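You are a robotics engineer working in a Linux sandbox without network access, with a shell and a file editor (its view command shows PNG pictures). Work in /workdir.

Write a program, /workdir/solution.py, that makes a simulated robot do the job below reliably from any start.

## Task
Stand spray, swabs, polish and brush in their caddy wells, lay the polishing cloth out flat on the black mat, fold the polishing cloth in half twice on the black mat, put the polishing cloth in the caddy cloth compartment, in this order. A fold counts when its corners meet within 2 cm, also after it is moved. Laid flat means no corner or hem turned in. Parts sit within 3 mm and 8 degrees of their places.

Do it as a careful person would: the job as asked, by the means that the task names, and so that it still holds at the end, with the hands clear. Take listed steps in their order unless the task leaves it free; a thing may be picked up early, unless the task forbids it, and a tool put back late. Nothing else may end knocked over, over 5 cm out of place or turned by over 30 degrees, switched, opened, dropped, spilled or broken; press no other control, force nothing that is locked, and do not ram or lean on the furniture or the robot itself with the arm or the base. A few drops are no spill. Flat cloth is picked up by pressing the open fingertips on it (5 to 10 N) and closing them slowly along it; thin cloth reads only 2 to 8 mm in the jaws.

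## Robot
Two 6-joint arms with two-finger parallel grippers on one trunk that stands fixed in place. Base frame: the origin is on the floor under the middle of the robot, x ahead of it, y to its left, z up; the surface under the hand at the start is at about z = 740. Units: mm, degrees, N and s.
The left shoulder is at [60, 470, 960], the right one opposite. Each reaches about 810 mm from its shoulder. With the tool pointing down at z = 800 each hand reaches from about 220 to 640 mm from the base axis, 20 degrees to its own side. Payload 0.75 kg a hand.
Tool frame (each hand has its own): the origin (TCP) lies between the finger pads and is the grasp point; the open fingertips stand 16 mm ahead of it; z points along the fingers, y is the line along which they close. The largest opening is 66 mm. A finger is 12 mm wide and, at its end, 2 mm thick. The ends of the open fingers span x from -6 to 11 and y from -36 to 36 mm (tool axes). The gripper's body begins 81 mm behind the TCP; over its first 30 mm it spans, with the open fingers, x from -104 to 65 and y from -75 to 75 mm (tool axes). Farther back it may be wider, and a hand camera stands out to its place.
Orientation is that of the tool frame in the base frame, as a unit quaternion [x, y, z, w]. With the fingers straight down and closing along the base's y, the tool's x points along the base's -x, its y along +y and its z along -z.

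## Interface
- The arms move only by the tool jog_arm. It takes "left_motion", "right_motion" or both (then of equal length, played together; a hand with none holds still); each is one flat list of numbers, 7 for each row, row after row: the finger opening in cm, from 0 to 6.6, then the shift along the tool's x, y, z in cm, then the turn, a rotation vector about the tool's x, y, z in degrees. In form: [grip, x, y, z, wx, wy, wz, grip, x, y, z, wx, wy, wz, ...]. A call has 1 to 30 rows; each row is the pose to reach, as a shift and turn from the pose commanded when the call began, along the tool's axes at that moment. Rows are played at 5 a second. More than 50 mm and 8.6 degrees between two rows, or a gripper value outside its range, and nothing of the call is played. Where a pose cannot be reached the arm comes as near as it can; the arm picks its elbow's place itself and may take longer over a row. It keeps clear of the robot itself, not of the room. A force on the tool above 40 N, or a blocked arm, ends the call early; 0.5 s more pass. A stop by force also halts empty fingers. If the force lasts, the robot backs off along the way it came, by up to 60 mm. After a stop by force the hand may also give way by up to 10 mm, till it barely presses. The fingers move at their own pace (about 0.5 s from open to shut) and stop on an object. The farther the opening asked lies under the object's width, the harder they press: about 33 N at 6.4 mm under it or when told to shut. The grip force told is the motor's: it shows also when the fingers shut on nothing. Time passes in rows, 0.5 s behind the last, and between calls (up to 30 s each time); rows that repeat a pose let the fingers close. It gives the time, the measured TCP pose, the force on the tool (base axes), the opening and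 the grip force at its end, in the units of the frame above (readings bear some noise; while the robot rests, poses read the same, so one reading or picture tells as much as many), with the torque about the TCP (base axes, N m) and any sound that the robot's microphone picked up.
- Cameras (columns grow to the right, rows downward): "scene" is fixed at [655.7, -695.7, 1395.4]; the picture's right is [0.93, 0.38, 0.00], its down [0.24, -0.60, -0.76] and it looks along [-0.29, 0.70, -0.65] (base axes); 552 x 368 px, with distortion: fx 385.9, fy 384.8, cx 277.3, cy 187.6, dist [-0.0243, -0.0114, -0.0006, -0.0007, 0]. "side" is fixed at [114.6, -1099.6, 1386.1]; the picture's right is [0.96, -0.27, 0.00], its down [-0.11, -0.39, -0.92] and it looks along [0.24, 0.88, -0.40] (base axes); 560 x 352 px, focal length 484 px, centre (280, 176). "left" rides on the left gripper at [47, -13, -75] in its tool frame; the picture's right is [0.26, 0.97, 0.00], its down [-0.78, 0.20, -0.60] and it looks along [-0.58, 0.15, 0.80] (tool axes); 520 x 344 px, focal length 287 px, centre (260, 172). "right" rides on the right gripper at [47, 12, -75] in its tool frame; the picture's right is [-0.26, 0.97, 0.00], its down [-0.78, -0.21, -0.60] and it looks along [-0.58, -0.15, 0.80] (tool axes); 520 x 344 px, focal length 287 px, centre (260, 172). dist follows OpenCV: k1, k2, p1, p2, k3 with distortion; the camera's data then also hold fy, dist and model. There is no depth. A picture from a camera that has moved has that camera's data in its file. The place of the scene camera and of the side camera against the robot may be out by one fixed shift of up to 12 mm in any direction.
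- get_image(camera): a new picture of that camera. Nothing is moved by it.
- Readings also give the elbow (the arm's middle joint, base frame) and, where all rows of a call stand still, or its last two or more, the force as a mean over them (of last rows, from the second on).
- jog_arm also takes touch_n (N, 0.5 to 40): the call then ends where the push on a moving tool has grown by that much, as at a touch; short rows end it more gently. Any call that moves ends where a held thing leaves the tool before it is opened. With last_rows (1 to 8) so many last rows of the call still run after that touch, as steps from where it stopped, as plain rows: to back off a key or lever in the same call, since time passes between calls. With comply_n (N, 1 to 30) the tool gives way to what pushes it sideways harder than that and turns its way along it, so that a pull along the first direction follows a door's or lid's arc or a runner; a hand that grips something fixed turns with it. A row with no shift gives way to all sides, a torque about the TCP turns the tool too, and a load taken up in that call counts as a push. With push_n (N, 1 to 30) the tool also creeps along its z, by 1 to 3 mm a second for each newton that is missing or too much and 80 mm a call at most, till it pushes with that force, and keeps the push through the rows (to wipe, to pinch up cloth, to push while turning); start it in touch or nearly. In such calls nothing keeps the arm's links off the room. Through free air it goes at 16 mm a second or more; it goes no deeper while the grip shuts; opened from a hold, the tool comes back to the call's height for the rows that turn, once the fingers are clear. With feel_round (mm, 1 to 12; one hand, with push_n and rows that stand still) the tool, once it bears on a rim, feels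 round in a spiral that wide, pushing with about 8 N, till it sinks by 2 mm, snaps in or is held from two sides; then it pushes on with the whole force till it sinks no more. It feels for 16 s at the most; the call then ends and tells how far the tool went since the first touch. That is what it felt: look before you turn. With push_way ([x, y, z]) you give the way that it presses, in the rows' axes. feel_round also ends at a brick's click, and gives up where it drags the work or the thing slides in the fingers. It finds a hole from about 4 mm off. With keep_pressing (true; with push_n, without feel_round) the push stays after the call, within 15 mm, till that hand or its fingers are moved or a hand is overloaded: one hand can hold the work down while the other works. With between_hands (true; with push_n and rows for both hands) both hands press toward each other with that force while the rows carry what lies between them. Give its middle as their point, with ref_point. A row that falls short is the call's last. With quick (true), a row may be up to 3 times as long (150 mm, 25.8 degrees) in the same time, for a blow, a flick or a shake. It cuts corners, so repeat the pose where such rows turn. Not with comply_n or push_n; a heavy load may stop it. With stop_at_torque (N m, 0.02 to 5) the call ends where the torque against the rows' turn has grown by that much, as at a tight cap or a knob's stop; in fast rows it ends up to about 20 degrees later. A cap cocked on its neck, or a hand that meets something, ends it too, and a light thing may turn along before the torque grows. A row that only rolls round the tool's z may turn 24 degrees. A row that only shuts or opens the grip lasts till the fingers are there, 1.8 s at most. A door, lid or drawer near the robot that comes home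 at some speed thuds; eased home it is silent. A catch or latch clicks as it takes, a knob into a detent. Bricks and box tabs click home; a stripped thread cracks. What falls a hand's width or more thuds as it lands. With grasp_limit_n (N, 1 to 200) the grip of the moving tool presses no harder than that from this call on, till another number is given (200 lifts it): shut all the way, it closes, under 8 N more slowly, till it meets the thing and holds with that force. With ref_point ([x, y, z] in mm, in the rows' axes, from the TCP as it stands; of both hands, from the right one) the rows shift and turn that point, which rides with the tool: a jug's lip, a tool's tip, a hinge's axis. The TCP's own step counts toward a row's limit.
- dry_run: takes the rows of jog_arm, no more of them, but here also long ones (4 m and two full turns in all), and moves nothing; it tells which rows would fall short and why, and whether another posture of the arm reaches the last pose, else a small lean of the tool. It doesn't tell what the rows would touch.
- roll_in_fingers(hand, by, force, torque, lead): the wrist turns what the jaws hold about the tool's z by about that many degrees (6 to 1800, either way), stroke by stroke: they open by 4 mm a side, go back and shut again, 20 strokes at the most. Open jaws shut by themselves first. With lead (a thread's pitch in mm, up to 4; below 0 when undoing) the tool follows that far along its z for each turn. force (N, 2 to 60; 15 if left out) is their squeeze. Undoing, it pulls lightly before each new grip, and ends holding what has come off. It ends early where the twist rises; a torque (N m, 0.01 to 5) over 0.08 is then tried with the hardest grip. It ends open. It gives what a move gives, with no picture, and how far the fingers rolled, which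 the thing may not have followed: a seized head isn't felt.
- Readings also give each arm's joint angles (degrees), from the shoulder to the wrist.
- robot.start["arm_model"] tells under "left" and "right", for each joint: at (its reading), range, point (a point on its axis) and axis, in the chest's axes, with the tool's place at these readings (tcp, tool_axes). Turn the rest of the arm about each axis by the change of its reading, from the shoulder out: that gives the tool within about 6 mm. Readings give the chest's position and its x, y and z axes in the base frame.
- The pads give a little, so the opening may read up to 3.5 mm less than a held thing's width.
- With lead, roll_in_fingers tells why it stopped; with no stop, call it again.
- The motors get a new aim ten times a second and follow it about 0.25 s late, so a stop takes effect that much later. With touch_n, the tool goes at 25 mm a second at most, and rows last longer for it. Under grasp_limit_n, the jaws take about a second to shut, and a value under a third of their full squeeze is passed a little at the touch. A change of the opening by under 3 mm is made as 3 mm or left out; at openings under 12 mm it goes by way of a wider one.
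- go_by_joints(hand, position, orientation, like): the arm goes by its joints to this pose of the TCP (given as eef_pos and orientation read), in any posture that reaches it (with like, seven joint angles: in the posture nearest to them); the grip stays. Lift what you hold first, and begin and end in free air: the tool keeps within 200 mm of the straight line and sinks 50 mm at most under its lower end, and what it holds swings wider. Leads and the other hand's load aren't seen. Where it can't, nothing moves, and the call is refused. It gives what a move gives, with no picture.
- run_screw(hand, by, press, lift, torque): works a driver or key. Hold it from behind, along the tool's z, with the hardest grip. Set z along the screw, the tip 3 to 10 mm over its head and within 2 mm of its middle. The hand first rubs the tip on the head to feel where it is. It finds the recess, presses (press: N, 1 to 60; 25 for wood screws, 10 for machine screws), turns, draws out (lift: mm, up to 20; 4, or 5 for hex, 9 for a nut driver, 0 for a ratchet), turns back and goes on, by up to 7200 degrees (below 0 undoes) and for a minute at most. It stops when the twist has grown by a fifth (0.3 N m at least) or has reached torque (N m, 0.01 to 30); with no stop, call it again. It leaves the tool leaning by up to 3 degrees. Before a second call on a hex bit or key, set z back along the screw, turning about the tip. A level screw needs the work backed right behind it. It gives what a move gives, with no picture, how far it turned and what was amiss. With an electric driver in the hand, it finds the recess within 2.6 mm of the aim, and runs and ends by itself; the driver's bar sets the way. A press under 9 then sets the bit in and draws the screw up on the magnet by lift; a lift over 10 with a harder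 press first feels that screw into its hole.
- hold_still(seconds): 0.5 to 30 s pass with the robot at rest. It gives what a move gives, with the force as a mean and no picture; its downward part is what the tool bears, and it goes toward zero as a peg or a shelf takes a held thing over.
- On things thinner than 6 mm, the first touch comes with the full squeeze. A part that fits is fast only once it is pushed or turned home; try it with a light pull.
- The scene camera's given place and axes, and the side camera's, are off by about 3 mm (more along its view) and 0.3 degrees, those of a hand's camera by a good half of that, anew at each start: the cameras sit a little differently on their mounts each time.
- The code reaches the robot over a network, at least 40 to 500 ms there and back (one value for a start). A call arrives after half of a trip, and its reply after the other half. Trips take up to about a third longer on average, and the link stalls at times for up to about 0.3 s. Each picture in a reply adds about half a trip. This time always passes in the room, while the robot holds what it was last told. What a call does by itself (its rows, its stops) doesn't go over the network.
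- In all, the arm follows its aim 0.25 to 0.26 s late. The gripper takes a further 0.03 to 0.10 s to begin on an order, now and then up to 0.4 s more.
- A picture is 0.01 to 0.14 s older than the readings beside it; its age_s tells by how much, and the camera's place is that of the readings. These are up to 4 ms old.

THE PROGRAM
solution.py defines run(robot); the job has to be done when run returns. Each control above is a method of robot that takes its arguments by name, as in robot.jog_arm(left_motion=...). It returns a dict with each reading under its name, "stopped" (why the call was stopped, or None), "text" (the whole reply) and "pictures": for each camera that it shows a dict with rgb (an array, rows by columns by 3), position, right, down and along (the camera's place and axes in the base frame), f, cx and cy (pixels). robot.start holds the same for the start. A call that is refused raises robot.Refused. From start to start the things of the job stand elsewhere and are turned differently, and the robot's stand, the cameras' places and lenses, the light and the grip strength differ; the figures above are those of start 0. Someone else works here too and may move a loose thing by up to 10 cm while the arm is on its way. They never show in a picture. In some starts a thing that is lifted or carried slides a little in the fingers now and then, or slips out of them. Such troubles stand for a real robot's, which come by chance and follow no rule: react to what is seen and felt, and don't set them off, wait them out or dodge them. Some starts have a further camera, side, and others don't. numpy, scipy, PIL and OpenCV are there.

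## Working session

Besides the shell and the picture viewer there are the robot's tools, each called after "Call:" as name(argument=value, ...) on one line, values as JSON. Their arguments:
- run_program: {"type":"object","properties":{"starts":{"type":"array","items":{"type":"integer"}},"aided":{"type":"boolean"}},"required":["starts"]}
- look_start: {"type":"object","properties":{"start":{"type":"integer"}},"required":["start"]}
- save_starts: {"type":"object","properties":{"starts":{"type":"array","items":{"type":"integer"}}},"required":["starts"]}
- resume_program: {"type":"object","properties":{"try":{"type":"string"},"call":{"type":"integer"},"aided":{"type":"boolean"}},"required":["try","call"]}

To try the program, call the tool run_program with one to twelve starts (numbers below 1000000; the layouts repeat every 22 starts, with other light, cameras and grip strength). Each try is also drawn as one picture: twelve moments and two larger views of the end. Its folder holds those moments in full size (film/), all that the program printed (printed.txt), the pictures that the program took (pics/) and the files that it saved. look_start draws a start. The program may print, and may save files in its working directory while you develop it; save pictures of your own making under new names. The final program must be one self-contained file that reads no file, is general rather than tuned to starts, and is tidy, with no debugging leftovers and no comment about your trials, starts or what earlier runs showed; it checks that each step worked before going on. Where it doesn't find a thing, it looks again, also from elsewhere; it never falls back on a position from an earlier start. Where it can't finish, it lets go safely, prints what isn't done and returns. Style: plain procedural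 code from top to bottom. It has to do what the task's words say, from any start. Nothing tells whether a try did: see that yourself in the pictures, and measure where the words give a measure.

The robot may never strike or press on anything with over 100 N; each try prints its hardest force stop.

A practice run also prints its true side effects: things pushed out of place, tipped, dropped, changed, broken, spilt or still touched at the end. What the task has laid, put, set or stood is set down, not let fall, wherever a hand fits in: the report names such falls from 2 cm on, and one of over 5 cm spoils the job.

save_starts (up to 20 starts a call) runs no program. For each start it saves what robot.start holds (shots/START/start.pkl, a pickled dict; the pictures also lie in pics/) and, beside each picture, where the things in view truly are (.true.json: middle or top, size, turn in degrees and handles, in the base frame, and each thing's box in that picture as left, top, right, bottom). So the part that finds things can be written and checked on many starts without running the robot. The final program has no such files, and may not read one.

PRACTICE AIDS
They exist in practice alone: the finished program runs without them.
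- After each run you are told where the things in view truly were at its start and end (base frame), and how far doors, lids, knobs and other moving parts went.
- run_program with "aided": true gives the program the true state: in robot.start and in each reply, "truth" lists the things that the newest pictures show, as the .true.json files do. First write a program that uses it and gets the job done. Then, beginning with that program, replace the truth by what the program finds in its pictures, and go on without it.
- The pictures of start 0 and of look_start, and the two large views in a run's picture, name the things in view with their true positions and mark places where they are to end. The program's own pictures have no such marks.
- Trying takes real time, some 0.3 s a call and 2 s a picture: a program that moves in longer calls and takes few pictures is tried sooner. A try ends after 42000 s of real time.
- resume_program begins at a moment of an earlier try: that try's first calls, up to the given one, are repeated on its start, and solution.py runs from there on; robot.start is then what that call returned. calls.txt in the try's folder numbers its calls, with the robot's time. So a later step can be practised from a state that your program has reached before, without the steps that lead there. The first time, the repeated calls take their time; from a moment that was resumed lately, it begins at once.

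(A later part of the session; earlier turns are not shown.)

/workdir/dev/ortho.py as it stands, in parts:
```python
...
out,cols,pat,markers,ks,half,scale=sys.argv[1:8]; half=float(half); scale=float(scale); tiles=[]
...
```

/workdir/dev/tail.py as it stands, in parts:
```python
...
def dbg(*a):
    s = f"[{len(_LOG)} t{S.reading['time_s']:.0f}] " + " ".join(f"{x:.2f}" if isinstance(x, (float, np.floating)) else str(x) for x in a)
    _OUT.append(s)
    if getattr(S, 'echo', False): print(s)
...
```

Call:
run_program(starts=[0,1,5,3,2,9,11,12,16,17,19,20], aided=true)

```text
start 0: the program ran to its end; ended at 703 s after 473 calls; force stops 0; side effects: none; picture: runs/019_start0/film.png
truly, at the start (base frame, mm): spray bottle middle [293.0, 143.0, 791.0], turned 93.0 degrees; swab tube middle [340.0, 249.0, 781.0], turned -36.0 degrees; polish bottle middle [308.0, 427.0, 777.0], turned 44.0 degrees; lens brush middle [363.0, 410.0, 780.0], turned -122.0 degrees; polishing cloth middle [544.0, -66.0, 756.0], its own corners [[564.0, 45.0, 741.0], [556.0, -48.0, 741.0], [621.0, -171.0, 745.0], [433.0, -35.0, 741.0]], 31% lying open; black mat top [479.0, -76.0, 740.0], turned -93.0 degrees; caddy cloth compartment top [495.0, 229.0, 744.0], turned -93.0 degrees; disc care caddy middle [497.0, 269.0, 753.0], turned -93.0 degrees
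truly, at the end (base frame, mm): spray bottle middle [577.0, 364.0, 795.0], turned 144.0 degrees; swab tube middle [527.0, 367.0, 785.0], turned 1.0 degrees; polish bottle middle [478.0, 370.0, 781.0], turned 53.0 degrees; lens brush middle [434.0, 372.0, 784.0], turned -105.0 degrees; polishing cloth middle [375.0, 44.0, 752.0], its own corners [[476.0, 23.0, 741.0], [450.0, -5.0, 741.0], [336.0, 86.0, 741.0], [426.0, 60.0, 741.0]], 27% lying open; black mat top [479.0, -76.0, 740.0], turned -93.0 degrees; caddy cloth compartment top [495.0, 229.0, 744.0], turned -93.0 degrees; disc care caddy middle [497.0, 268.0, 753.0], turned -93.0 degrees

start 1: the program ran to its end; ended at 701 s after 508 calls; force stops 0; side effects: none; picture: runs/019_start1/film.png
truly, at the start (base frame, mm): spray bottle middle [348.0, 228.0, 791.0], turned -140.0 degrees; swab tube middle [366.0, 93.0, 781.0], turned 29.0 degrees; polish bottle middle [323.0, 313.0, 777.0], turned 102.0 degrees; lens brush middle [309.0, 402.0, 780.0], turned -59.0 degrees; polishing cloth middle [595.0, -124.0, 753.0], its own corners [[610.0, -9.0, 741.0], [605.0, -108.0, 741.0], [635.0, -265.0, 741.0], [472.0, -119.0, 741.0]], 35% lying open; black mat top [494.0, -73.0, 740.0], turned -94.0 degrees; caddy cloth compartment top [515.0, 232.0, 744.0], turned -94.0 degrees; disc care caddy middle [517.0, 271.0, 753.0], turned -94.0 degrees
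truly, at the end (base frame, mm): spray bottle middle [598.0, 365.0, 795.0], turned -104.0 degrees; swab tube middle [548.0, 369.0, 785.0], turned 75.0 degrees; polish bottle middle [501.0, 372.0, 781.0], turned 129.0 degrees; lens brush middle [455.0, 376.0, 784.0], turned -47.0 degrees; polishing cloth middle [477.0, -73.0, 742.0], its own corners [[364.0, 89.0, 751.0], [309.0, -190.0, 743.0], [598.0, -243.0, 741.0], [642.0, 48.0, 753.0]], 98% lying open; black mat top [494.0, -73.0, 740.0], turned -94.0 degrees; caddy cloth compartment top [515.0, 232.0, 744.0], turned -94.0 degrees; disc care caddy middle [518.0, 271.0, 753.0], turned -94.0 degrees
)
<run_path>.Unfinished: the cloth is not folded and stowed

start 5: the program ran to its end; ended at 722 s after 578 calls; force stops 0; side effects: none; picture: runs/019_start5/film.png
truly, at the start (base frame, mm): spray bottle middle [334.0, 16.0, 791.0], turned 15.0 degrees; swab tube middle [288.0, 275.0, 781.0], turned -70.0 degrees; polish bottle middle [366.0, 105.0, 777.0], turned 125.0 degrees; lens brush middle [316.0, 476.0, 780.0], turned -75.0 degrees; polishing cloth middle [453.0, -148.0, 754.0], its own corners [[407.0, -35.0, 741.0], [458.0, -112.0, 741.0], [595.0, -231.0, 741.0], [347.0, -209.0, 741.0]], 36% lying open; black mat top [413.0, -41.0, 740.0], turned -92.0 degrees; caddy cloth compartment top [422.0, 264.0, 744.0], turned -92.0 degrees; disc care caddy middle [424.0, 304.0, 753.0], turned -92.0 degrees
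truly, at the end (base frame, mm): spray bottle middle [501.0, 400.0, 795.0], turned 76.0 degrees; swab tube middle [452.0, 403.0, 785.0], turned -33.0 degrees; polish bottle middle [403.0, 404.0, 781.0], turned 173.0 degrees; lens brush middle [358.0, 405.0, 784.0], turned -80.0 degrees; polishing cloth middle [334.0, -19.0, 742.0], its own corners [[254.0, 125.0, 746.0], [244.0, -166.0, 743.0], [468.0, -164.0, 742.0], [471.0, 116.0, 756.0]], 85% lying open; black mat top [413.0, -41.0, 740.0], turned -92.0 degrees; caddy cloth compartment top [423.0, 264.0, 744.0], turned -92.0 degrees; disc care caddy middle [424.0, 303.0, 753.0], turned -92.0 degrees
)
<run_path>.Unfinished: the cloth is not folded and stowed

start 3: the program ran to its end; ended at 621 s after 455 calls; force stops 0; side effects: none; picture: runs/019_start3/film.png
truly, at the start (base frame, mm): spray bottle middle [476.0, 131.0, 791.0], turned -110.0 degrees; swab tube middle [308.0, 480.0, 781.0], turned 131.0 degrees; polish bottle middle [293.0, 324.0, 777.0], turned -52.0 degrees; lens brush middle [290.0, 372.0, 780.0], turned -68.0 degrees; polishing cloth middle [533.0, -57.0, 752.0], its own corners [[483.0, 46.0, 741.0], [538.0, -20.0, 741.0], [672.0, -137.0, 741.0], [425.0, -104.0, 743.0]], 38% lying open; black mat top [498.0, -31.0, 740.0], turned -85.0 degrees; caddy cloth compartment top [474.0, 273.0, 744.0], turned -85.0 degrees; disc care caddy middle [471.0, 312.0, 753.0], turned -85.0 degrees
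truly, at the end (base frame, mm): spray bottle middle [537.0, 417.0, 795.0], turned -70.0 degrees; swab tube middle [488.0, 414.0, 785.0], turned 132.0 degrees; polish bottle middle [440.0, 410.0, 781.0], turned 36.0 degrees; lens brush middle [395.0, 406.0, 784.0], turned -43.0 degrees; polishing cloth middle [491.0, 284.0, 762.0], its own corners [[528.0, 205.0, 745.0], [532.0, 259.0, 747.0], [482.0, 216.0, 745.0], [518.0, 263.0, 746.0]], 24% lying open; black mat top [498.0, -31.0, 740.0], turned -85.0 degrees; caddy cloth compartment top [474.0, 273.0, 744.0], turned -86.0 degrees; disc care caddy middle [471.0, 312.0, 753.0], turned -86.0 degrees

start 2: the program ran to its end; ended at 580 s after 439 calls; force stops 0; side effects: none; picture: runs/019_start2/film.png
truly, at the start (base frame, mm): spray bottle middle [320.0, 141.0, 791.0], turned 13.0 degrees; swab tube middle [345.0, 429.0, 781.0], turned -164.0 degrees; polish bottle middle [362.0, 231.0, 777.0], turned -114.0 degrees; lens brush middle [348.0, 370.0, 780.0], turned -121.0 degrees; polishing cloth middle [557.0, -151.0, 754.0], its own corners [[552.0, -34.0, 741.0], [571.0, -123.0, 742.0], [655.0, -274.0, 741.0], [438.0, -162.0, 741.0]], 34% lying open; black mat top [496.0, -123.0, 740.0], turned -96.0 degrees; caddy cloth compartment top [527.0, 181.0, 744.0], turned -96.0 degrees; disc care caddy middle [531.0, 220.0, 753.0], turned -96.0 degrees
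truly, at the end (base frame, mm): spray bottle middle [615.0, 311.0, 795.0], turned 60.0 degrees; swab tube middle [566.0, 317.0, 785.0], turned -109.0 degrees; polish bottle middle [518.0, 322.0, 781.0], turned -86.0 degrees; lens brush middle [472.0, 326.0, 784.0], turned -108.0 degrees; polishing cloth middle [556.0, 159.0, 760.0], its own corners [[586.0, 121.0, 746.0], [554.0, 170.0, 745.0], [580.0, 107.0, 745.0], [587.0, 94.0, 745.0]], 23% lying open; black mat top [496.0, -123.0, 740.0], turned -96.0 degrees; caddy cloth compartment top [527.0, 180.0, 744.0], turned -96.0 degrees; disc care caddy middle [531.0, 220.0, 753.0], turned -96.0 degrees

start 9: the program ran to its end; ended at 755 s after 491 calls; force stops 0; side effects: none; picture: runs/019_start9/film.png
truly, at the start (base frame, mm): spray bottle middle [327.0, 120.0, 791.0], turned 142.0 degrees; swab tube middle [288.0, 260.0, 781.0], turned 54.0 degrees; polish bottle middle [360.0, 430.0, 777.0], turned 46.0 degrees; lens brush middle [336.0, 306.0, 780.0], turned -128.0 degrees; polishing cloth middle [576.0, -143.0, 752.0], its own corners [[578.0, -27.0, 741.0], [567.0, -126.0, 741.0], [633.0, -312.0, 741.0], [455.0, -129.0, 741.0]], 40% lying open; black mat top [474.0, -100.0, 740.0], turned -93.0 degrees; caddy cloth compartment top [488.0, 205.0, 744.0], turned -93.0 degrees; disc care caddy middle [490.0, 244.0, 753.0], turned -93.0 degrees
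truly, at the end (base frame, mm): spray bottle middle [569.0, 340.0, 795.0], turned -168.0 degrees; swab tube middle [519.0, 343.0, 785.0], turned 50.0 degrees; polish bottle middle [472.0, 345.0, 781.0], turned 51.0 degrees; lens brush middle [427.0, 347.0, 784.0], turned -104.0 degrees; polishing cloth middle [499.0, 217.0, 762.0], its own corners [[539.0, 155.0, 745.0], [529.0, 159.0, 745.0], [460.0, 186.0, 746.0], [561.0, 209.0, 746.0]], 24% lying open; black mat top [474.0, -100.0, 740.0], turned -93.0 degrees; caddy cloth compartment top [489.0, 205.0, 744.0], turned -93.0 degrees; disc care caddy middle [490.0, 244.0, 753.0], turned -93.0 degrees

start 11: the program ran to its end; ended at 608 s after 486 calls; force stops 0; side effects: none; picture: runs/019_start11/film.png
truly, at the start (base frame, mm): spray bottle middle [332.0, 174.0, 791.0], turned 32.0 degrees; swab tube middle [333.0, 430.0, 781.0], turned -113.0 degrees; polish bottle middle [333.0, 301.0, 777.0], turned -166.0 degrees; lens brush middle [298.0, 376.0, 780.0], turned -84.0 degrees; polishing cloth middle [520.0, -192.0, 753.0], its own corners [[526.0, -79.0, 741.0], [533.0, -176.0, 741.0], [573.0, -352.0, 741.0], [392.0, -190.0, 741.0]], 37% lying open; black mat top [471.0, -85.0, 740.0], turned -93.0 degrees; caddy cloth compartment top [489.0, 220.0, 744.0], turned -93.0 degrees; disc care caddy middle [492.0, 260.0, 753.0], turned -93.0 degrees
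truly, at the end (base frame, mm): spray bottle middle [571.0, 355.0, 795.0], turned 76.0 degrees; swab tube middle [522.0, 357.0, 785.0], turned -146.0 degrees; polish bottle middle [474.0, 361.0, 781.0], turned -136.0 degrees; lens brush middle [429.0, 363.0, 784.0], turned -63.0 degrees; polishing cloth middle [508.0, 216.0, 763.0], its own corners [[587.0, 187.0, 767.0], [540.0, 173.0, 770.0], [513.0, 120.0, 761.0], [537.0, 149.0, 746.0]], 18% lying open; black mat top [471.0, -85.0, 740.0], turned -93.0 degrees; caddy cloth compartment top [490.0, 220.0, 744.0], turned -93.0 degrees; disc care caddy middle [492.0, 260.0, 753.0], turned -93.0 degrees

start 12: the program ran to its end; ended at 738 s after 434 calls; force stops 0; side effects: none; picture: runs/019_start12/film.png
truly, at the start (base frame, mm): spray bottle middle [338.0, 296.0, 791.0], turned -32.0 degrees; swab tube middle [366.0, -94.0, 781.0], turned -118.0 degrees; polish bottle middle [346.0, 166.0, 777.0], turned 159.0 degrees; lens brush middle [361.0, 237.0, 780.0], turned -106.0 degrees; polishing cloth middle [467.0, -124.0, 755.0], its own corners [[441.0, -15.0, 741.0], [472.0, -101.0, 741.0], [580.0, -206.0, 741.0], [351.0, -170.0, 741.0]], 32% lying open; black mat top [471.0, -124.0, 740.0], turned -97.0 degrees; caddy cloth compartment top [508.0, 179.0, 744.0], turned -97.0 degrees; disc care caddy middle [513.0, 219.0, 753.0], turned -97.0 degrees
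truly, at the end (base frame, mm): spray bottle middle [597.0, 308.0, 795.0], turned 2.0 degrees; swab tube middle [548.0, 315.0, 785.0], turned -64.0 degrees; polish bottle middle [501.0, 320.0, 781.0], turned -154.0 degrees; lens brush middle [455.0, 326.0, 784.0], turned -78.0 degrees; polishing cloth middle [498.0, 169.0, 759.0], its own corners [[532.0, 82.0, 745.0], [531.0, 152.0, 745.0], [549.0, 131.0, 745.0], [544.0, 85.0, 749.0]], 23% lying open; black mat top [471.0, -124.0, 740.0], turned -97.0 degrees; caddy cloth compartment top [507.0, 179.0, 744.0], turned -97.0 degrees; disc care caddy middle [512.0, 219.0, 753.0], turned -97.0 degrees

start 16: the program ran to its end; ended at 787 s after 557 calls; force stops 0; side effects: none; picture: runs/019_start16/film.png
truly, at the start (base frame, mm): spray bottle middle [330.0, 233.0, 791.0], turned 69.0 degrees; swab tube middle [329.0, 68.0, 781.0], turned -58.0 degrees; polish bottle middle [317.0, 324.0, 777.0], turned 139.0 degrees; lens brush middle [268.0, 302.0, 780.0], turned -93.0 degrees; polishing cloth middle [500.0, -26.0, 756.0], its own corners [[456.0, 73.0, 741.0], [500.0, -6.0, 741.0], [612.0, -134.0, 741.0], [393.0, -34.0, 741.0]], 33% lying open; black mat top [504.0, -48.0, 740.0], turned -87.0 degrees; caddy cloth compartment top [487.0, 257.0, 744.0], turned -87.0 degrees; disc care caddy middle [485.0, 297.0, 753.0], turned -87.0 degrees
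truly, at the end (base frame, mm): spray bottle middle [553.0, 400.0, 795.0], turned 113.0 degrees; swab tube middle [504.0, 397.0, 785.0], turned -10.0 degrees; polish bottle middle [456.0, 395.0, 781.0], turned 127.0 degrees; lens brush middle [411.0, 392.0, 784.0], turned -51.0 degrees; polishing cloth middle [442.0, -28.0, 746.0], its own corners [[299.0, -24.0, 758.0], [538.0, 111.0, 741.0], [568.0, -171.0, 741.0], [299.0, -100.0, 744.0]], 65% lying open; black mat top [504.0, -48.0, 740.0], turned -87.0 degrees; caddy cloth compartment top [487.0, 257.0, 744.0], turned -87.0 degrees; disc care caddy middle [485.0, 296.0, 753.0], turned -87.0 degrees
)
<run_path>.Unfinished: the cloth is not folded and stowed

start 17: the program ran to its end; ended at 532 s after 432 calls; force stops 0; side effects: none; picture: runs/019_start17/film.png
truly, at the start (base frame, mm): spray bottle middle [335.0, 394.0, 791.0], turned -92.0 degrees; swab tube middle [291.0, 144.0, 781.0], turned 20.0 degrees; polish bottle middle [377.0, 21.0, 777.0], turned -98.0 degrees; lens brush middle [301.0, 232.0, 780.0], turned -96.0 degrees; polishing cloth middle [498.0, -131.0, 754.0], its own corners [[500.0, -20.0, 741.0], [517.0, -117.0, 741.0], [577.0, -278.0, 741.0], [370.0, -124.0, 741.0]], 38% lying open; black mat top [475.0, -112.0, 740.0], turned -93.0 degrees; caddy cloth compartment top [493.0, 193.0, 744.0], turned -93.0 degrees; disc care caddy middle [496.0, 232.0, 753.0], turned -93.0 degrees
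truly, at the end (base frame, mm): spray bottle middle [577.0, 327.0, 795.0], turned -81.0 degrees; swab tube middle [526.0, 331.0, 785.0], turned 71.0 degrees; polish bottle middle [479.0, 334.0, 781.0], turned -47.0 degrees; lens brush middle [432.0, 337.0, 784.0], turned -58.0 degrees; polishing cloth middle [506.0, 183.0, 761.0], its own corners [[560.0, 125.0, 749.0], [560.0, 140.0, 761.0], [497.0, 75.0, 764.0], [459.0, 195.0, 745.0]], 23% lying open; black mat top [475.0, -112.0, 740.0], turned -93.0 degrees; caddy cloth compartment top [493.0, 193.0, 744.0], turned -94.0 degrees; disc care caddy middle [495.0, 233.0, 753.0], turned -94.0 degrees

start 19: the program ran to its end; ended at 738 s after 570 calls; force stops 0; side effects: none; picture: runs/019_start19/film.png
truly, at the start (base frame, mm): spray bottle middle [314.0, 316.0, 791.0], turned 150.0 degrees; swab tube middle [447.0, 64.0, 781.0], turned 145.0 degrees; polish bottle middle [337.0, 265.0, 777.0], turned 172.0 degrees; lens brush middle [419.0, 439.0, 780.0], turned -75.0 degrees; polishing cloth middle [475.0, -132.0, 755.0], its own corners [[468.0, -16.0, 741.0], [494.0, -99.0, 741.0], [571.0, -256.0, 741.0], [387.0, -138.0, 741.0]], 35% lying open; black mat top [463.0, -87.0, 740.0], turned -95.0 degrees; caddy cloth compartment top [491.0, 217.0, 744.0], turned -95.0 degrees; disc care caddy middle [494.0, 257.0, 753.0], turned -95.0 degrees
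truly, at the end (base frame, mm): spray bottle middle [578.0, 349.0, 795.0], turned -160.0 degrees; swab tube middle [528.0, 353.0, 785.0], turned -174.0 degrees; polish bottle middle [480.0, 358.0, 781.0], turned -156.0 degrees; lens brush middle [436.0, 362.0, 784.0], turned -76.0 degrees; polishing cloth middle [436.0, 29.0, 751.0], its own corners [[470.0, 91.0, 741.0], [548.0, 56.0, 741.0], [553.0, -19.0, 741.0], [344.0, 10.0, 741.0]], 32% lying open; black mat top [463.0, -87.0, 740.0], turned -95.0 degrees; caddy cloth compartment top [491.0, 217.0, 744.0], turned -95.0 degrees; disc care caddy middle [495.0, 256.0, 753.0], turned -95.0 degrees
)
<run_path>.Unfinished: the cloth is not folded and stowed

start 20: the program ran to its end; ended at 665 s after 543 calls; force stops 0; side effects: none; picture: runs/019_start20/film.png
truly, at the start (base frame, mm): spray bottle middle [323.0, 125.0, 791.0], turned -116.0 degrees; swab tube middle [433.0, 429.0, 781.0], turned 98.0 degrees; polish bottle middle [324.0, 452.0, 777.0], turned -38.0 degrees; lens brush middle [312.0, 247.0, 780.0], turned -62.0 degrees; polishing cloth middle [507.0, -162.0, 754.0], its own corners [[504.0, -54.0, 741.0], [521.0, -135.0, 741.0], [581.0, -305.0, 741.0], [434.0, -156.0, 741.0]], 34% lying open; black mat top [488.0, -94.0, 740.0], turned -92.0 degrees; caddy cloth compartment top [501.0, 211.0, 744.0], turned -92.0 degrees; disc care caddy middle [502.0, 250.0, 753.0], turned -92.0 degrees
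truly, at the end (base frame, mm): spray bottle middle [581.0, 346.0, 795.0], turned -62.0 degrees; swab tube middle [532.0, 349.0, 785.0], turned 102.0 degrees; polish bottle middle [483.0, 351.0, 781.0], turned -36.0 degrees; lens brush middle [438.0, 353.0, 784.0], turned -20.0 degrees; polishing cloth middle [341.0, -55.0, 750.0], its own corners [[342.0, -207.0, 751.0], [389.0, 38.0, 761.0], [327.0, 42.0, 744.0], [410.0, -11.0, 741.0]], 28% lying open; black mat top [488.0, -94.0, 740.0], turned -92.0 degrees; caddy cloth compartment top [501.0, 211.0, 744.0], turned -92.0 degrees; disc care caddy middle [503.0, 250.0, 753.0], turned -92.0 degrees
)
<run_path>.Unfinished: the cloth is not folded and stowed
```

```bash
cd /workdir && cat > dev/sum11.py <<'E'
import sys,re,glob
for d in sys.argv[1:]:
    L=open(d+'/dbg.txt').read().split('\n')
    print('==',d[5:],[l[l.index('{'):].replace("'",'').replace(': ','=') for l in L if 'variant' in l][:1],L[-2])
    for l in L:
        l=re.sub(r'np\.float64\(([-\d.]+)\)',r'\1',l)
        if ' SEE ' in l:
            m=re.match(r"\[(\d+) t(\d+)\] SEE \[(.*?)\] (\S+) (\S+) (\S+) (\S+) (\S+) (\[.*?\]) (.*) \('D', (.*)\)",l)
            if m:
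                g=m.groups(); t=re.search(r'\]\], ([\d.]+), ([\d.]+)',g[9])
                print(f"  {g[0]} {g[2][1:-1]:6} share {g[3]} box {float(g[4]):.0f}x{float(g[5]):.0f} dent {float(g[6]):.0f} yaw {float(g[7]):.0f} | open {t[1]} top {t[2]} D {g[10]}")
            else: print('  ?',l[:150])
        elif ' shut ' in l or 'thick' in l or 'pinched' in l or 'hang' in l or 'REPLY' in l or ('shifts' in l and 'None' in l):
            print('       ',l[l.index(']')+2:][:110])
E
python3 dev/sum11.py runs/019_start{0,1,5,3,2,9} | awk '/^        /{printf "%s;", substr($0,8); next}{printf "\n%s", $0}' | cut -c1-260
```

```text
== 019_start0 ['{kind=B, inset=32, across=18, open=36, press=0, end=0, steps=9, force2=7, open2=30, in2=(7, 7), stow=(12, 44, 0, 4)}'] real 1673    REPLY None ['the left tool went since the first touch: [-1.0, -0.6, -1.6]'];
  230        share 0.30 box 201x255 dent 122 yaw -2 | open 0.31 top 789.0 D 153, 139, 93, 232, 223, 123 shut [2.1]; pinched [2.1];
  266 pull   share 0.64 box 287x298 dent 26 yaw 30 | open 0.63 top 783.0 D 285, 208, 104, 296, 303, 286 shut [2.1, 2.1]; pinched [1.9, 2.1]; hang [2.1, 2.1] ('D', 217, 238, 282, 280, 377, 345);    REPLY None ["left hand out of reach, approached as far as the a
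  311 spread share 0.90 box 282x308 dent 16 yaw 1 | open 0.89 top 765.0 D 228, 259, 291, 293, 401, 357
  350 draw   share 0.97 box 303x301 dent 25 yaw -3 | open 0.97 top 758.0 D 264, 292, 279, 280, 417, 370
  388 draw   share 1.00 box 305x302 dent 6 yaw -2 | open 0.99 top 751.0 D 294, 290, 287, 296, 419, 406 shut [2.5, 2.1]; pinched [2.5, 2.1]; hang [2.5, 2.1] ('D', 10, 12, 293, 293, 302, 284);    REPLY None ["right hand out of reach, approached as far as the arm
  430 fold1  share 0.51 box 153x310 dent 11 yaw -30 | open 0.51 top 756.0 D 8, 12, 293, 297, 304, 286 shut [2.1, 1.7]; pinched [1.9, 1.5];    REPLY stopped in row 6 (right hand): the held thing left the tool; the commanded pose is now the measured o; hang [1.9
  473 fold2  share 0.27 box 171x173 dent 31 yaw 36 | open 0.27 top 782.0 D 62, 145, 38, 93, 153, 69
== 019_start1 ['{kind=B, inset=22, across=7, open=30, press=56, end=25, steps=9, force2=7, open2=38, in2=(7, 7), stow=(12, 44, 0, 0)}'] real 1720    REPLY stopped in row 8 (left hand): it sank and bears again, or is held from two sides; the commanded pose ;
  210        share 0.35 box 194x285 dent 70 yaw -5 | open 0.35 top 780.0 D 176, 159, 99, 218, 257, 133 shut [2.0]; pinched [2.0];
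  247 pull   share 0.72 box 301x296 dent 43 yaw 26 | open 0.7 top 787.0 D 293, 214, 155, 294, 328, 327 shut [1.8, 1.6];    REPLY stopped in row 4 (right hand): the held thing left the tool; the commanded pose is now the measured o; pinched [1.6, 0.0];
  278 spread share 0.78 box 296x294 dent 38 yaw 23 | open 0.76 top 775.0 D 291, 219, 201, 287, 359, 336 shut [0.0]; pinched [33.8];
  306 pull   share 0.79 box 299x296 dent 31 yaw 22 | open 0.77 top 775.0 D 291, 224, 205, 290, 365, 339 shut [4.8]; pinched [1.2];
  342 pull   share 0.81 box 310x273 dent 20 yaw 7 | open 0.81 top 769.0 D 292, 270, 270, 226, 377, 370 shut [2.0, 1.8]; pinched [1.8, 1.8]; hang [1.8, 1.8] ('D', 259, 255, 293, 289, 395, 382);
  391 spread share 0.89 box 273x302 dent 11 yaw -4 | open 0.88 top 758.0 D 219, 237, 288, 292, 371, 367
  420 draw   share 0.91 box 280x302 dent 9 yaw -4 | open 0.91 top 753.0 D 238, 239, 289, 288, 380, 369 shut [8.6]; pinched [1.6];
  455 pull   share 0.91 box 292x302 dent 21 yaw 8 | open 0.9 top 764.0 D 269, 240, 269, 293, 392, 366
  484 draw   share 0.99 box 307x301 dent 18 yaw 5 | open 0.98 top 753.0 D 279, 290, 291, 285, 406, 405 shut [8.4]; pinched [2.0];
== 019_start5 ['{kind=A, inset=22, across=7, open=30, press=44, end=10, steps=9, force2=5, open2=30, in2=(7, 7), stow=(7, 30, 1, 6)}'] real 1966    REPLY None ['the left tool went since the first touch: [7.0, 0.3, -0.9]'];
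  237        share 0.34 box 200x280 dent 377 yaw 34 | open 0.36 top 783.0 D 184, 181, 92, 248, 271, 147 shut [1.9]; pinched [1.6];
  274 pull   share 0.50 box 290x236 dent 73 yaw -3 | open 0.51 top 779.0 D 170, 198, 126, 289, 316, 196 shut [2.1]; pinched [2.0];
  311 pull   share 0.36 box 145x287 dent 40 yaw 36 | open 0.37 top 778.0 D 22, 187, 114, 272, 251, 135    REPLY stopped in row 6 (left hand): the held thing left the tool; the commanded pose is now the measured on; shut [1.8, 1.8]; pinched [0.0, 1.8];
  343 spread share 0.37 box 147x299 dent 45 yaw 35 | open 0.37 top 779.0 D 19, 196, 114, 278, 265, 133 shut [0.0]; pinched [34.4];
  371 pull   share 0.37 box 149x294 dent 45 yaw 33 | open 0.37 top 779.0 D 18, 193, 114, 267, 260, 130 shut [4.0]; pinched [4.0];
  409 pull   share 0.38 box 160x281 dent 36 yaw 9 | open 0.38 top 781.0 D 20, 184, 120, 257, 247, 139 shut [2.0, 2.5]; pinched [1.9, 2.4]; hang [1.8, 2.4] ('D', 267, 248, 234, 254, 354, 355);    REPLY stopped in row 7 (left hand): the held thing left the tool;
  468 spread share 0.81 box 306x294 dent 50 yaw -13 | open 0.81 top 771.0 D 277, 212, 278, 221, 417, 262 shut [3.0]; pinched [1.1];
  505 pull   share 0.75 box 286x294 dent 52 yaw -13 | open 0.76 top 767.0 D 276, 145, 276, 217, 363, 266 shut [3.6]; pinched [2.2];
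  542 pull   share 0.81 box 289x293 dent 28 yaw -31 | open 0.8 top 773.0 D 273, 256, 291, 174, 382, 309 shut [2.1, 2.2]; pinched [2.2, 2.1]; hang [1.8, 1.9] ('D', 261, 239, 255, 277, 372, 357);
== 019_start3 ['{kind=B, inset=32, across=18, open=36, press=0, end=0, steps=9, force2=5, open2=38, in2=(7, 7), stow=(7, 34, 0, 4)}'] real 1682    REPLY stopped in row 8 (left hand): it sank and bears again, or is held from two sides; the commanded pose ;
  213        share 0.37 box 196x275 dent 25 yaw 34 | open 0.38 top 785.0 D 160, 177, 85, 249, 263, 140 shut [2.0]; pinched [2.0];
  251 pull   share 0.55 box 268x270 dent 27 yaw 14 | open 0.53 top 787.0 D 212, 178, 78, 291, 246, 243 shut [2.5, 2.5]; pinched [2.5, 2.5]; hang [2.5, 2.5] ('D', 219, 236, 273, 262, 369, 331);    REPLY None ["left hand out of reach, approached as far as the ar
  296 spread share 0.88 box 270x308 dent 10 yaw 7 | open 0.88 top 769.0 D 242, 257, 289, 289, 398, 365
  325 draw   share 0.99 box 302x302 dent 5 yaw 5 | open 0.97 top 749.0 D 294, 289, 285, 294, 418, 404 shut [2.0, 2.5]; pinched [2.0, 2.5]; hang [2.0, 2.2] ('D', 14, 14, 288, 298, 295, 290);
  369 fold1  share 0.50 box 156x303 dent 5 yaw -23 | open 0.51 top 753.0 D 22, 5, 290, 296, 295, 292    REPLY stopped in row 7 (right hand): the held thing left the tool; the commanded pose is now the measured o; shut [3.5, 2.0]; pinched [3.0, 2.0]; hang [3.0,
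  414 fold2  share 0.30 box 179x209 dent 63 yaw 34 | open 0.31 top 776.0 D 144, 38, 27, 84, 64, 121 shut [7.2]; pinched [6.8]; hang [2.0] ('D', 85, 95, 28, 61, 100, 64);
  455 stow   share 0.23 box 169x168 dent 27 yaw 64 | open 0.24 top 800.0 D 58, 65, 54, 59, 47, 14
== 019_start2 ['{kind=B, inset=22, across=7, open=30, press=56, end=25, steps=9, force2=7, open2=30, in2=(7, 12), stow=(12, 44, 0, 4)}'] real 1672    REPLY stopped in row 8 (left hand): it sank and bears again, or is held from two sides; the commanded pose ;
  210        share 0.31 box 208x243 dent 104 yaw -41 | open 0.34 top 784.0 D 171, 172, 91, 244, 261, 138 shut [3.0]; pinched [2.6];
  247 pull   share 0.61 box 266x296 dent 28 yaw 19 | open 0.61 top 778.0 D 234, 206, 86, 295, 275, 265 shut [6.3, 1.9]; pinched [1.1, 1.9]; hang [1.1, 1.9] ('D', 262, 240, 270, 270, 379, 358);
  306 spread share 0.99 box 303x301 dent 6 yaw -7 | open 0.98 top 747.0 D 296, 286, 291, 292, 421, 402 shut [2.2, 2.2]; pinched [2.2, 2.2]; hang [2.2, 1.9] ('D', 12, 21, 291, 296, 305, 281);
  348 fold1  share 0.50 box 152x308 dent 6 yaw -35 | open 0.51 top 751.0 D 9, 13, 292, 297, 303, 285 shut [3.7, 2.2]; pinched [3.3, 2.2];    REPLY None ['right hand out of reach, approached as far as the arm can: row 8 (row 8: the arm would meet th; hang [3.3,
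  397 fold2  share 0.29 box 178x164 dent 15 yaw 24 | open 0.3 top 772.0 D 61, 59, 88, 18, 51, 73 shut [1.9]; pinched [1.9]; hang [1.9] ('D', 71, 83, 30, 15, 70, 88);
  439 stow   share 0.22 box 192x151 dent 20 yaw 8 | open 0.23 top 790.0 D 27, 68, 58, 14, 15, 82
== 019_start9 ['{kind=A, inset=22, across=7, open=30, press=44, end=10, steps=9, force2=7, open2=38, in2=(7, 12), stow=(12, 44, 0, 0)}'] real 2024    REPLY None ['the left tool went since the first touch: [1.5, 0.3, -1.3]'];
  233        share 0.39 box 191x299 dent 44 yaw 2 | open 0.4 top 783.0 D 159, 197, 99, 255, 290, 112 shut [0.0]; pinched [33.9];
  262 pull   share 0.39 box 202x299 dent 43 yaw 1 | open 0.4 top 782.0 D 171, 197, 99, 257, 290, 121 shut [1.6]; pinched [1.6];
  300 pull   share 0.54 box 280x270 dent 23 yaw -12 | open 0.53 top 785.0 D 237, 190, 97, 284, 283, 191 shut [2.3, 2.3]; pinched [2.3, 2.0]; hang [2.3, 2.0] ('D', 238, 250, 266, 236, 363, 333);
  349 spread share 0.96 box 303x298 dent 5 yaw -0 | open 0.95 top 756.0 D 281, 287, 291, 283, 419, 388 shut [1.6, 1.6]; pinched [1.6, 1.6]; hang [1.6, 1.6] ('D', 11, 10, 287, 285, 294, 278);    REPLY None ["right hand out of reach, approached as far as the arm
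  393 fold1  share 0.50 box 151x309 dent 12 yaw -30 | open 0.51 top 757.0 D 26, 14, 293, 293, 303, 283    REPLY None ['right hand out of reach, approached as far as the arm can: row 1 (row 1: the arm would meet th;    REPLY None ['right hand out of reach, appr
  447 fold2  share 0.27 box 171x159 dent 17 yaw 20 | open 0.27 top 774.0 D 73, 29, 24, 48, 48, 67 shut [2.3]; pinched [2.3]; hang [2.3] ('D', 83, 98, 18, 94, 108, 77);
  491 stow   share 0.23 box 187x145 dent 33 yaw -14 | open 0.24 top 797.0 D 58, 74, 10, 103, 84, 59
```

```bash
cd /workdir && cat dev/ortho.py
```

```text
"""ortho.py out cols 'runglob' marker[,marker] k half scale: top-down enhanced picture from the k-th hand picture(s) after a dbg marker"""
import sys,glob,re,cv2,numpy as np
sys.path.insert(0,'/workdir/dev'); from replay import *
G={'dbg':lambda *a:0}; exec(open('/workdir/src/a_core.py').read()+open('/workdir/src/c_see.py').read(),G)
out,cols,pat,markers,ks,half,scale=sys.argv[1:8]; half=float(half); scale=float(scale); tiles=[]
for d in [d for p in pat.split(',') for d in sorted(glob.glob(p),key=lambda d:int(d.split('start')[-1].split('_')[0]))]:
    text=open(d+'/dbg.txt').read(); V=None
    for marker in markers.split(','):
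      for m in re.finditer(r'\[(\d+) t\d+\] '+marker,text):
        if V is None: V=list(views_of(d,G,('left','right')))
        vs=[v for v in V if v[0]>int(m[1])]; vs=[vs[int(k)] for k in ks.split(',') if int(k)<len(vs)]
        if not vs: continue
        t=next((v[3]['polishing cloth'] for v in vs if 'polishing cloth' in v[3]),None)
        c=np.array(t['centre'][:2]) if t else G['frame']('mat')[:2]
        grid=G['table_grid'](c,(half,half),1/scale)[::-1,::-1]; acc=0; ws=0
        for _,v,_,_ in vs:
            px=G['project'](v,G['at'](grid,742)); w=G['sample'](cv2.distanceTransform(np.pad(v.free,1).astype(np.uint8),cv2.DIST_L2,3)[1:-1,1:-1],px).clip(0,40)**2
            im=np.stack([G['sample'](v.rgb[...,k],px) for k in (2,1,0)],-1); m_=(G['sample'](G['cloth_colour'](v),px)>0.5)&(w>0)
            if m_.sum()>100:
                L=im.mean(2); bg=cv2.GaussianBlur(L*m_,(0,0),25*scale)/(cv2.GaussianBlur(m_*1.0,(0,0),25*scale)+1e-6); e=np.clip(170+(L/(bg+1)-1)*600,40,255); im=np.where(m_[...,None],np.stack([e,e*0.9,e*0.7],-1),im*0.6)
            acc=acc+im*w[...,None]; ws=ws+w
        im=np.ascontiguousarray((acc/(ws[...,None]+1e-6)).astype(np.uint8))
        if t:
            for i,p in enumerate(t['own_corners']):
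                q=(int((c[1]+half-p[1])*scale),int((c[0]+half-p[0])*scale)); cv2.circle(im,q,2,(0,0,255),-1); cv2.putText(im,str(i),q,0,0.45,(0,0,255),1)
        cv2.putText(im,f"{d.split('start')[-1]} {marker[-10:]} {m[1]} {t and t['lies_open']}",(4,14),0,0.5,(0,255,255),1); tiles.append(im)
cols=int(cols); tiles+=[tiles[0]*0]*(-len(tiles)%cols)
cv2.imwrite(out,np.vstack([np.hstack(tiles[i:i+cols]) for i in range(0,len(tiles),cols)]))
```

```bash
cd /workdir && python3 dev/sum11.py runs/019_start{11,12,16,17,19,20} | grep -v 'REPLY None .*went since\|sank and' | sed 's/REPLY.*out of reach.*(row [0-9]*: /OOR(/; s/REPLY stopped in row [0-9]* (\(.\).*held thing left.*/LOST\1/; s/(.D., [0-9, ]*)//' | awk '/^        /{printf " %s;", substr($0,9,60); next}{printf "\n%s", $0}' | cut -c1-260; grep -h 'out of reach' runs/019_start*/dbg.txt | sed 's/.*REPLY None//; s/[0-9]\+/N/g' | cut -c1-330 | sort | uniq -c | sort -rn | head -12
```

```text
== 019_start11 ['{kind=B, inset=32, across=18, open=36, press=0, end=0, steps=9, force2=5, open2=30, in2=(7, 12), stow=(7, 30, 1, 6)}'] real 1792
  214        share 0.35 box 198x289 dent 30 yaw -0 | open 0.37 top 784.0 D 174, 180, 97, 242, 277, 141 shut [2.5]; pinched [2.2];
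  251 pull   share 0.75 box 291x295 dent 57 yaw 0 | open 0.74 top 777.0 D 237, 215, 150, 295, 302, 316 shut [2.8, 2.5]; pinched [2.5, 2.5]; hang [2.8, 2.5] ;    OOR(the arm would meet th;    OOR(the arm would meet the;    OOR(the arm would meet the;    OOR(the
  306 spread share 0.89 box 279x300 dent 8 yaw -0 | open 0.9 top 766.0 D 262, 244, 290, 294, 390, 382
  345 draw   share 0.98 box 303x303 dent 6 yaw -4 | open 0.99 top 752.0 D 295, 292, 280, 298, 419, 405 shut [2.8, 2.2]; pinched [2.5, 2.2]; hang [2.5, 2.0] ;    OOR(the arm would meet th;    OOR(the arm would meet th;    OOR(the arm would meet th;    OOR(the a
  389 fold1  share 0.51 box 153x309 dent 15 yaw -32 | open 0.51 top 761.0 D 9, 17, 294, 297, 305, 285 shut [3.0, 2.8]; pinched [2.8, 2.5]; hang [2.8, 2.5] ;    OOR(the arm would meet the;    OOR(the arm would meet the;    OOR(the arm would meet the;    OOR(the
  443 fold2  share 0.30 box 171x188 dent 43 yaw 25 | open 0.32 top 787.0 D 84, 109, 39, 53, 127, 82 shut [2.8]; pinched [2.5]; hang [2.5] ;
  486 stow   share 0.17 box 175x139 dent 45 yaw -6 | open 0.18 top 796.0 D 66, 60, 49, 40, 100, 34
== 019_start12 ['{kind=B, inset=22, across=7, open=30, press=56, end=25, steps=9, force2=5, open2=38, in2=(7, 12), stow=(7, 34, 0, 4)}'] real 1862
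  214        share 0.32 box 218x238 dent 221 yaw -30 | open 0.32 top 783.0 D 179, 150, 91, 231, 236, 139 shut [2.8]; pinched [2.6];
  250 pull   share 0.46 box 208x283 dent 22 yaw -0 | open 0.46 top 788.0 D 140, 186, 86, 291, 250, 203 shut [1.0, 1.8]; pinched [1.0, 1.8]; hang [1.0, 1.8] ;
  309 spread share 0.98 box 300x302 dent 5 yaw -8 | open 0.98 top 750.0 D 297, 280, 290, 293, 420, 400 shut [2.2, 2.2]; pinched [2.2, 2.2]; hang [2.2, 2.2] ;    OOR(the arm would meet th;    OOR(the arm would meet th;    OOR(the arm would meet th;
  351 fold1  share 0.51 box 154x312 dent 13 yaw -34 | open 0.51 top 756.0 D 24, 21, 289, 295, 305, 278 shut [2.4, 4.3]; pinched [2.2, 4.3]; hang [2.2, 4.3] ;
  395 fold2  share 0.26 box 160x151 dent 4 yaw 19 | open 0.27 top 763.0 D 8, 30, 33, 9, 11, 35 shut [3.4]; pinched [3.1]; hang [3.1] ;
  434 stow   share 0.23 box 146x162 dent 19 yaw 65 | open 0.23 top 782.0 D 13, 27, 70, 46, 51, 68
== 019_start16 ['{kind=A, inset=22, across=7, open=30, press=44, end=10, steps=9, force2=7, open2=30, in2=(7, 4), stow=(12, 44, 0, 4)}'] real 2126
  217        share 0.32 box 170x273 dent 145 yaw 22 | open 0.33 top 785.0 D 124, 170, 90, 240, 259, 110 shut [2.3]; pinched [2.3];
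  255 pull   share 0.41 box 231x258 dent 43 yaw 29 | open 0.41 top 791.0 D 156, 173, 89, 265, 258, 178 shut [2.5]; pinched [2.5];
  292 pull   share 0.44 box 254x264 dent 1525 yaw 5 | open 0.46 top 783.0 D 203, 206, 98, 265, 304, 179 shut [2.0, 1.9]; pinched [2.0, 1.9]; hang [2.0, 1.8] ;
  341 spread share 0.91 box 300x301 dent 21 yaw 6 | open 0.92 top 764.0 D 283, 246, 289, 288, 417, 363 shut [2.8, 2.5]; pinched [2.6, 2.5]; hang [2.5, 2.5] ;
  389 spread share 0.95 box 301x301 dent 10 yaw -2 | open 0.94 top 764.0 D 293, 286, 295, 241, 390, 397
  417 draw   share 0.93 box 298x299 dent 12 yaw 7 | open 0.92 top 761.0 D 293, 280, 295, 242, 385, 398 shut [1.4, 1.6]; pinched [1.0, 1.6]; hang [0.8, 1.6] ;
  466 spread share 0.95 box 300x304 dent 10 yaw 1 | open 0.95 top 760.0 D 277, 290, 294, 262, 397, 396
  495 draw   share 0.95 box 300x299 dent 11 yaw 6 | open 0.96 top 760.0 D 292, 275, 293, 268, 401, 396 shut [2.0]; pinched [2.0];
  532 pull   share 0.66 box 292x276 dent 47 yaw 26 | open 0.66 top 769.0 D 85, 287, 271, 281, 312, 322 shut [4.1]; pinched [4.0];
== 019_start17 ['{kind=B, inset=32, across=18, open=36, press=0, end=0, steps=9, force2=7, open2=38, in2=(7, 4), stow=(12, 44, 0, 0)}'] real 1459
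  215        share 0.36 box 205x282 dent 23 yaw 6 | open 0.38 top 784.0 D 166, 171, 98, 258, 269, 147 shut [7.2]; pinched [2.1];
  252 pull   share 0.62 box 265x291 dent 34 yaw 15 | open 0.62 top 779.0 D 222, 208, 100, 290, 273, 276 shut [2.3, 2.5]; pinched [2.3, 2.5]; hang [2.3, 2.5] ;    OOR(the arm would meet th;    OOR(the arm would meet th;    OOR(the arm would meet th;    OOR(the 
  296 spread share 0.99 box 303x302 dent 6 yaw 0 | open 0.98 top 749.0 D 291, 285, 290, 293, 419, 400 shut [2.2, 2.2]; pinched [2.2, 2.1]; hang [2.2, 2.1] ;    OOR(the arm would meet th;    OOR(the arm would meet th;    OOR(the arm would meet th;
  339 fold1  share 0.51 box 153x311 dent 9 yaw -31 | open 0.52 top 755.0 D 8, 16, 291, 297, 306, 283    LOSTl;    LOSTr; shut [3.1, 2.1]; pinched [3.0, 2.0]; hang [3.0, 2.0] ;    OOR(the arm would meet the;
  384 fold2  share 0.30 box 188x182 dent 28 yaw 27 | open 0.31 top 770.0 D 92, 77, 27, 57, 85, 101 shut [1.7]; pinched [1.7]; hang [1.7] ;
  432 stow   share 0.22 box 159x170 dent 59 yaw -6 | open 0.23 top 788.0 D 122, 90, 19, 127, 81, 116
== 019_start19 ['{kind=B, inset=22, across=7, open=30, press=56, end=25, steps=9, force2=5, open2=30, in2=(7, 4), stow=(7, 30, 1, 6)}'] real 2053
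  220        share 0.34 box 182x270 dent 32 yaw 13 | open 0.35 top 784.0 D 146, 174, 86, 218, 261, 113 shut [1.4]; pinched [1.3];
  257 pull   share 0.24 box 262x141 dent 49 yaw 28 | open 0.25 top 792.0 D 149, 200, 87, 91, 237, 131 shut [5.2]; pinched [2.8];
  295 pull   share 0.43 box 255x190 dent 29 yaw -18 | open 0.42 top 789.0 D 161, 230, 103, 98, 230, 204 shut [2.2, 6.7]; pinched [2.1, 3.1]; hang [1.9, 1.4] ;
  344 spread share 0.83 box 282x300 dent 26 yaw -0 | open 0.83 top 762.0 D 183, 257, 287, 271, 393, 306
  383 draw   share 0.96 box 300x302 dent 40 yaw -3 | open 0.95 top 756.0 D 229, 285, 295, 268, 416, 340
  422 draw   share 0.96 box 304x301 dent 42 yaw -6 | open 0.96 top 752.0 D 239, 285, 286, 258, 413, 336 shut [2.0]; pinched [2.0];
  459 pull   share 0.60 box 298x242 dent 51 yaw 22 | open 0.59 top 780.0 D 220, 52, 260, 250, 305, 241 shut [2.6]; pinched [2.6];
  496 pull   share 0.41 box 156x291 dent 46 yaw 10 | open 0.41 top 781.0 D 35, 86, 237, 250, 256, 243    LOSTr; shut [7.9, 1.6]; pinched [3.4, 1.6];    LOSTr; hang [3.4, 0.0] ;
  546 spread share 0.32 box 279x141 dent 50 yaw -12 | open 0.33 top 776.0 D 140, 84, 84, 209, 141, 204 shut [2.4]; pinched [2.3];
== 019_start20 ['{kind=A, inset=22, across=7, open=30, press=44, end=10, steps=9, force2=5, open2=38, in2=(7, 4), stow=(7, 34, 0, 4)}'] real 2122
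  214        share 0.31 box 172x275 dent 59 yaw 4 | open 0.34 top 781.0 D 123, 180, 82, 209, 262, 89 shut [4.8]; pinched [4.8];
  248 pull   share 0.40 box 310x184 dent 36 yaw -38 | open 0.41 top 779.0 D 193, 181, 117, 185, 299, 119 shut [2.0]; pinched [2.0];
  285 pull   share 0.33 box 170x252 dent 57 yaw 39 | open 0.32 top 786.0 D 183, 72, 105, 159, 148, 105    OOR(the arm would meet th; shut [1.1, 2.2]; pinched [1.1, 2.0];    OOR(the arm would meet ;    OOR(the arm would meet th; hang [1.1, 2.0] ;
  335 spread share 0.38 box 163x284 dent 25 yaw -3 | open 0.38 top 786.0 D 125, 148, 150, 200, 237, 55 shut [2.6]; pinched [2.4];
  373 pull   share 0.36 box 159x280 dent 55 yaw -0 | open 0.37 top 777.0 D 81, 149, 118, 201, 233, 55 shut [2.6]; pinched [2.6];
  409 pull   share 0.35 box 155x286 dent 24 yaw 33 | open 0.36 top 773.0 D 121, 131, 150, 174, 243, 45 shut [2.0, 2.0]; pinched [2.0, 1.8]; hang [2.0, 1.8] ;
  458 spread share 0.26 box 121x296 dent 33 yaw -10 | open 0.27 top 770.0 D 208, 59, 257, 99, 248, 65    LOSTr; shut [2.2]; pinched [2.0];
  497 pull   share 0.25 box 111x287 dent 13 yaw 7 | open 0.27 top 774.0 D 196, 57, 249, 98, 251, 63 shut [0.0]; pinched [33.7];
  525 pull   share 0.26 box 119x287 dent 13 yaw 8 | open 0.27 top 771.0 D 207, 64, 250, 104, 258, 59 shut [0.0, 2.4]; pinched [34.1, 34.1];
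     28  ['left hand out of reach, approached as far as the arm can: row N (row N: the arm would meet the other arm; short by N.N mm and N.N degrees)']
     23  ["right hand out of reach, approached as far as the arm can: row N (row N: the arm would meet the robot's body; short by N.N mm and N.N degrees)"]
     19  ['right hand out of reach, approached as far as the arm can: row N (row N: the arm would meet the other arm; short by N.N mm and N.N degrees)']
      7  ["left hand out of reach, approached as far as the arm can: row N (row N: the arm would meet the robot's body; short by N.N mm and N.N degrees)", "right hand out of reach, approached as far as the arm can: row N (row N: the arm would meet the robot's body; short by N.N mm and N.N degrees)"]
      4  ["left hand out of reach, approached as far as the arm can: row N (row N: the arm would meet the robot's body; short by N.N mm and N.N degrees)"]
      2  ['right hand out of reach, approached as far as the arm can: row N (row N: joint N at its end (N is at the shoulder); short by N.N mm and N.N degrees)']
      1  ['left hand out of reach, approached as far as the arm can: row N (row N: joint N at its end (N is at the shoulder); short by N.N mm and N.N degrees)']
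```

```bash
cd /workdir && cat dev/replay.py; grep -n "fold1\|lifted\|hang\|pressed\|shut\|pinched\|REPLY" runs/019_start2/dbg.txt | tail -24 | cut -c1-420
```

```text
"""exec-able helpers: load a run's log and replay a program against it"""
import pickle,glob,cv2,numpy as np,sys
class EndOfLog(BaseException): pass
def load(d):
    start,log,state=pickle.load(open(d+'/log.pkl','rb'))
    files=[f for f in sorted(glob.glob(d+'/pics/*.png'),key=lambda f:int(f.split('/')[-1].split('_')[0])) if not f.split('/')[-1].startswith('000')]
    n=sum(len(r['pictures']) for _,_,r in log); files=files[len(files)-n:]; k=0
    for name,kw,r in log:
        for c,p in r['pictures'].items():
            assert files[k].endswith(c+'.png'),(files[k],c); p['file']=files[k]; k+=1
    return start,log,state
def rgb(p):
    if 'rgb' not in p: p=dict(p,rgb=cv2.imread(p['file'])[...,::-1].copy())
    return p
class Replay:
    class Refused(Exception): pass
    def __init__(s,d,stop=None): s.start,s.log,s.state=load(d); s.i=0; s.stop=stop or len(s.log)
    def __getattr__(s,name):
        def call(**kw):
            if s.i>=s.stop: raise EndOfLog
            n,k,r=s.log[s.i]
            if n!=name or k.get('camera')!=kw.get('camera'): print('diverged at',s.i,n,name); raise EndOfLog
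            s.i+=1; return dict(r,pictures={c:rgb(p) for c,p in r['pictures'].items()})
        return call
def views_of(d,G,names=None,final=True):
    """yields (call number, view, reading, truth) using the run's final calibration"""
    start,log,state=load(d); S=G['S']; G['begin'](G['SimpleNamespace'](start=start))
    S.caddy_known=True
    for k in ('x','covariance','calibrated','balance'):
        if k in state: setattr(S,k,state[k])
    for i,(n,kw,r) in enumerate(log):
        if 'left_eef_pos' in r: S.reading=r
        for c,p in r['pictures'].items():
            if names is None or c in names: yield i+1,G['make_view'](c,rgb(p)),S.reading,{t['name']:t for t in r.get('truth',[])}
79:[323 t414] pinched [2.2, 2.2]
80:[325 t416] lifted [2.2, 1.9] ('D', 6, 17, 288, 295, 301, 283)
81:[329 t422] hang [2.2, 1.9] ('D', 12, 21, 291, 296, 305, 281)
82:[348 t450] SEE ['fold1'] 0.50 151.60 308.37 6.50 -35.18 [-79.1  22.7] ([[564, -10, 745], [392, -246, 747], [387, -257, 741], [556, -12, 741]], 0.51, 751.0) ('D', 9, 13, 292, 297, 303, 285)
87:[363 t467] pressed {'left': (array([-35.3,  16. ]), array([0.7, 0.3, 1.6]), ''), 'right': (array([-35.3,   0. ]), array([-2.3, -1.6,  3. ]), '')}
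88:[364 t475] shut [3.7, 2.2]
89:[366 t478] pinched [3.3, 2.2]
90:[368 t480] lifted [3.3, 2.2] ('D', 36, 53, 51, 62, 58, 78)
91:[369 t480]    REPLY None ['right hand out of reach, approached as far as the arm can: row 8 (row 8: the arm would meet the other arm; short by 3.0 mm and 1.0 degrees)']
92:[372 t486] hang [3.3, 2.2] ('D', 70, 78, 39, 17, 79, 76)
93:[373 t486]    REPLY None ['right hand out of reach, approached as far as the arm can: row 10 (row 10: the arm would meet the other arm; short by 4.0 mm and 0.0 degrees)']
94:[374 t488]    REPLY None ['right hand out of reach, approached as far as the arm can: row 1 (row 1: the arm would meet the other arm; short by 10.0 mm and 2.0 degrees)']
95:[376 t491]    REPLY None ['right hand out of reach, approached as far as the arm can: row 1 (row 1: the arm would meet the other arm; short by 4.0 mm and 1.0 degrees)']
96:[377 t492]    REPLY None ['right hand out of reach, approached as far as the arm can: row 1 (row 1: the arm would meet the other arm; short by 4.0 mm and 0.0 degrees)']
97:[378 t493]    REPLY None ['right hand out of reach, approached as far as the arm can: row 2 (row 2: the arm would meet the other arm; short by 5.0 mm and 0.0 degrees)']
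98:[379 t494]    REPLY None ['right hand out of reach, approached as far as the arm can: row 2 (row 2: the arm would meet the other arm; short by 4.0 mm and 0.0 degrees)']
99:[380 t495]    REPLY None ['right hand out of reach, approached as far as the arm can: row 1 (row 1: the arm would meet the other arm; short by 3.0 mm and 0.0 degrees)']
100:[381 t496]    REPLY None ['right hand out of reach, approached as far as the arm can: row 1 (row 1: the arm would meet the other arm; short by 3.0 mm and 0.0 degrees)']
101:[382 t497]    REPLY None ['right hand out of reach, approached as far as the arm can: row 1 (row 1: the arm would meet the other arm; short by 3.0 mm and 0.0 degrees)']
106:[409 t534] pressed {'left': (array([-66.1,  12. ]), array([-1.2,  0.7,  2.8]), '')}
107:[410 t537] shut [1.9]
108:[412 t540] pinched [1.9]
109:[414 t543] lifted [1.9] ('D', 105, 155, 51, 6, 108, 153)
110:[418 t551] hang [1.9] ('D', 71, 83, 30, 15, 70, 88)
```

```bash
cd /workdir && python3 - <<'E'
p='dev/ortho.py'; s=open(p).read()
s=s.replace("vs=[v for v in V if v[0]>int(m[1])]; vs=[vs[int(k)] for k in ks.split(',') if int(k)<len(vs)]","vs=[v for v in V if (v[0]>int(m[1]))!=('-' in ks)]; vs=[vs[int(k)] for k in ks.split(',') if int(k)<len(vs)]")
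open(p,'w').write(s)
E
python3 dev/ortho.py view/a.png 4 'runs/019_start*' "SEE ..fold2" -1,-2,-3,-4 130 1.3
```

```text
(no output)
```

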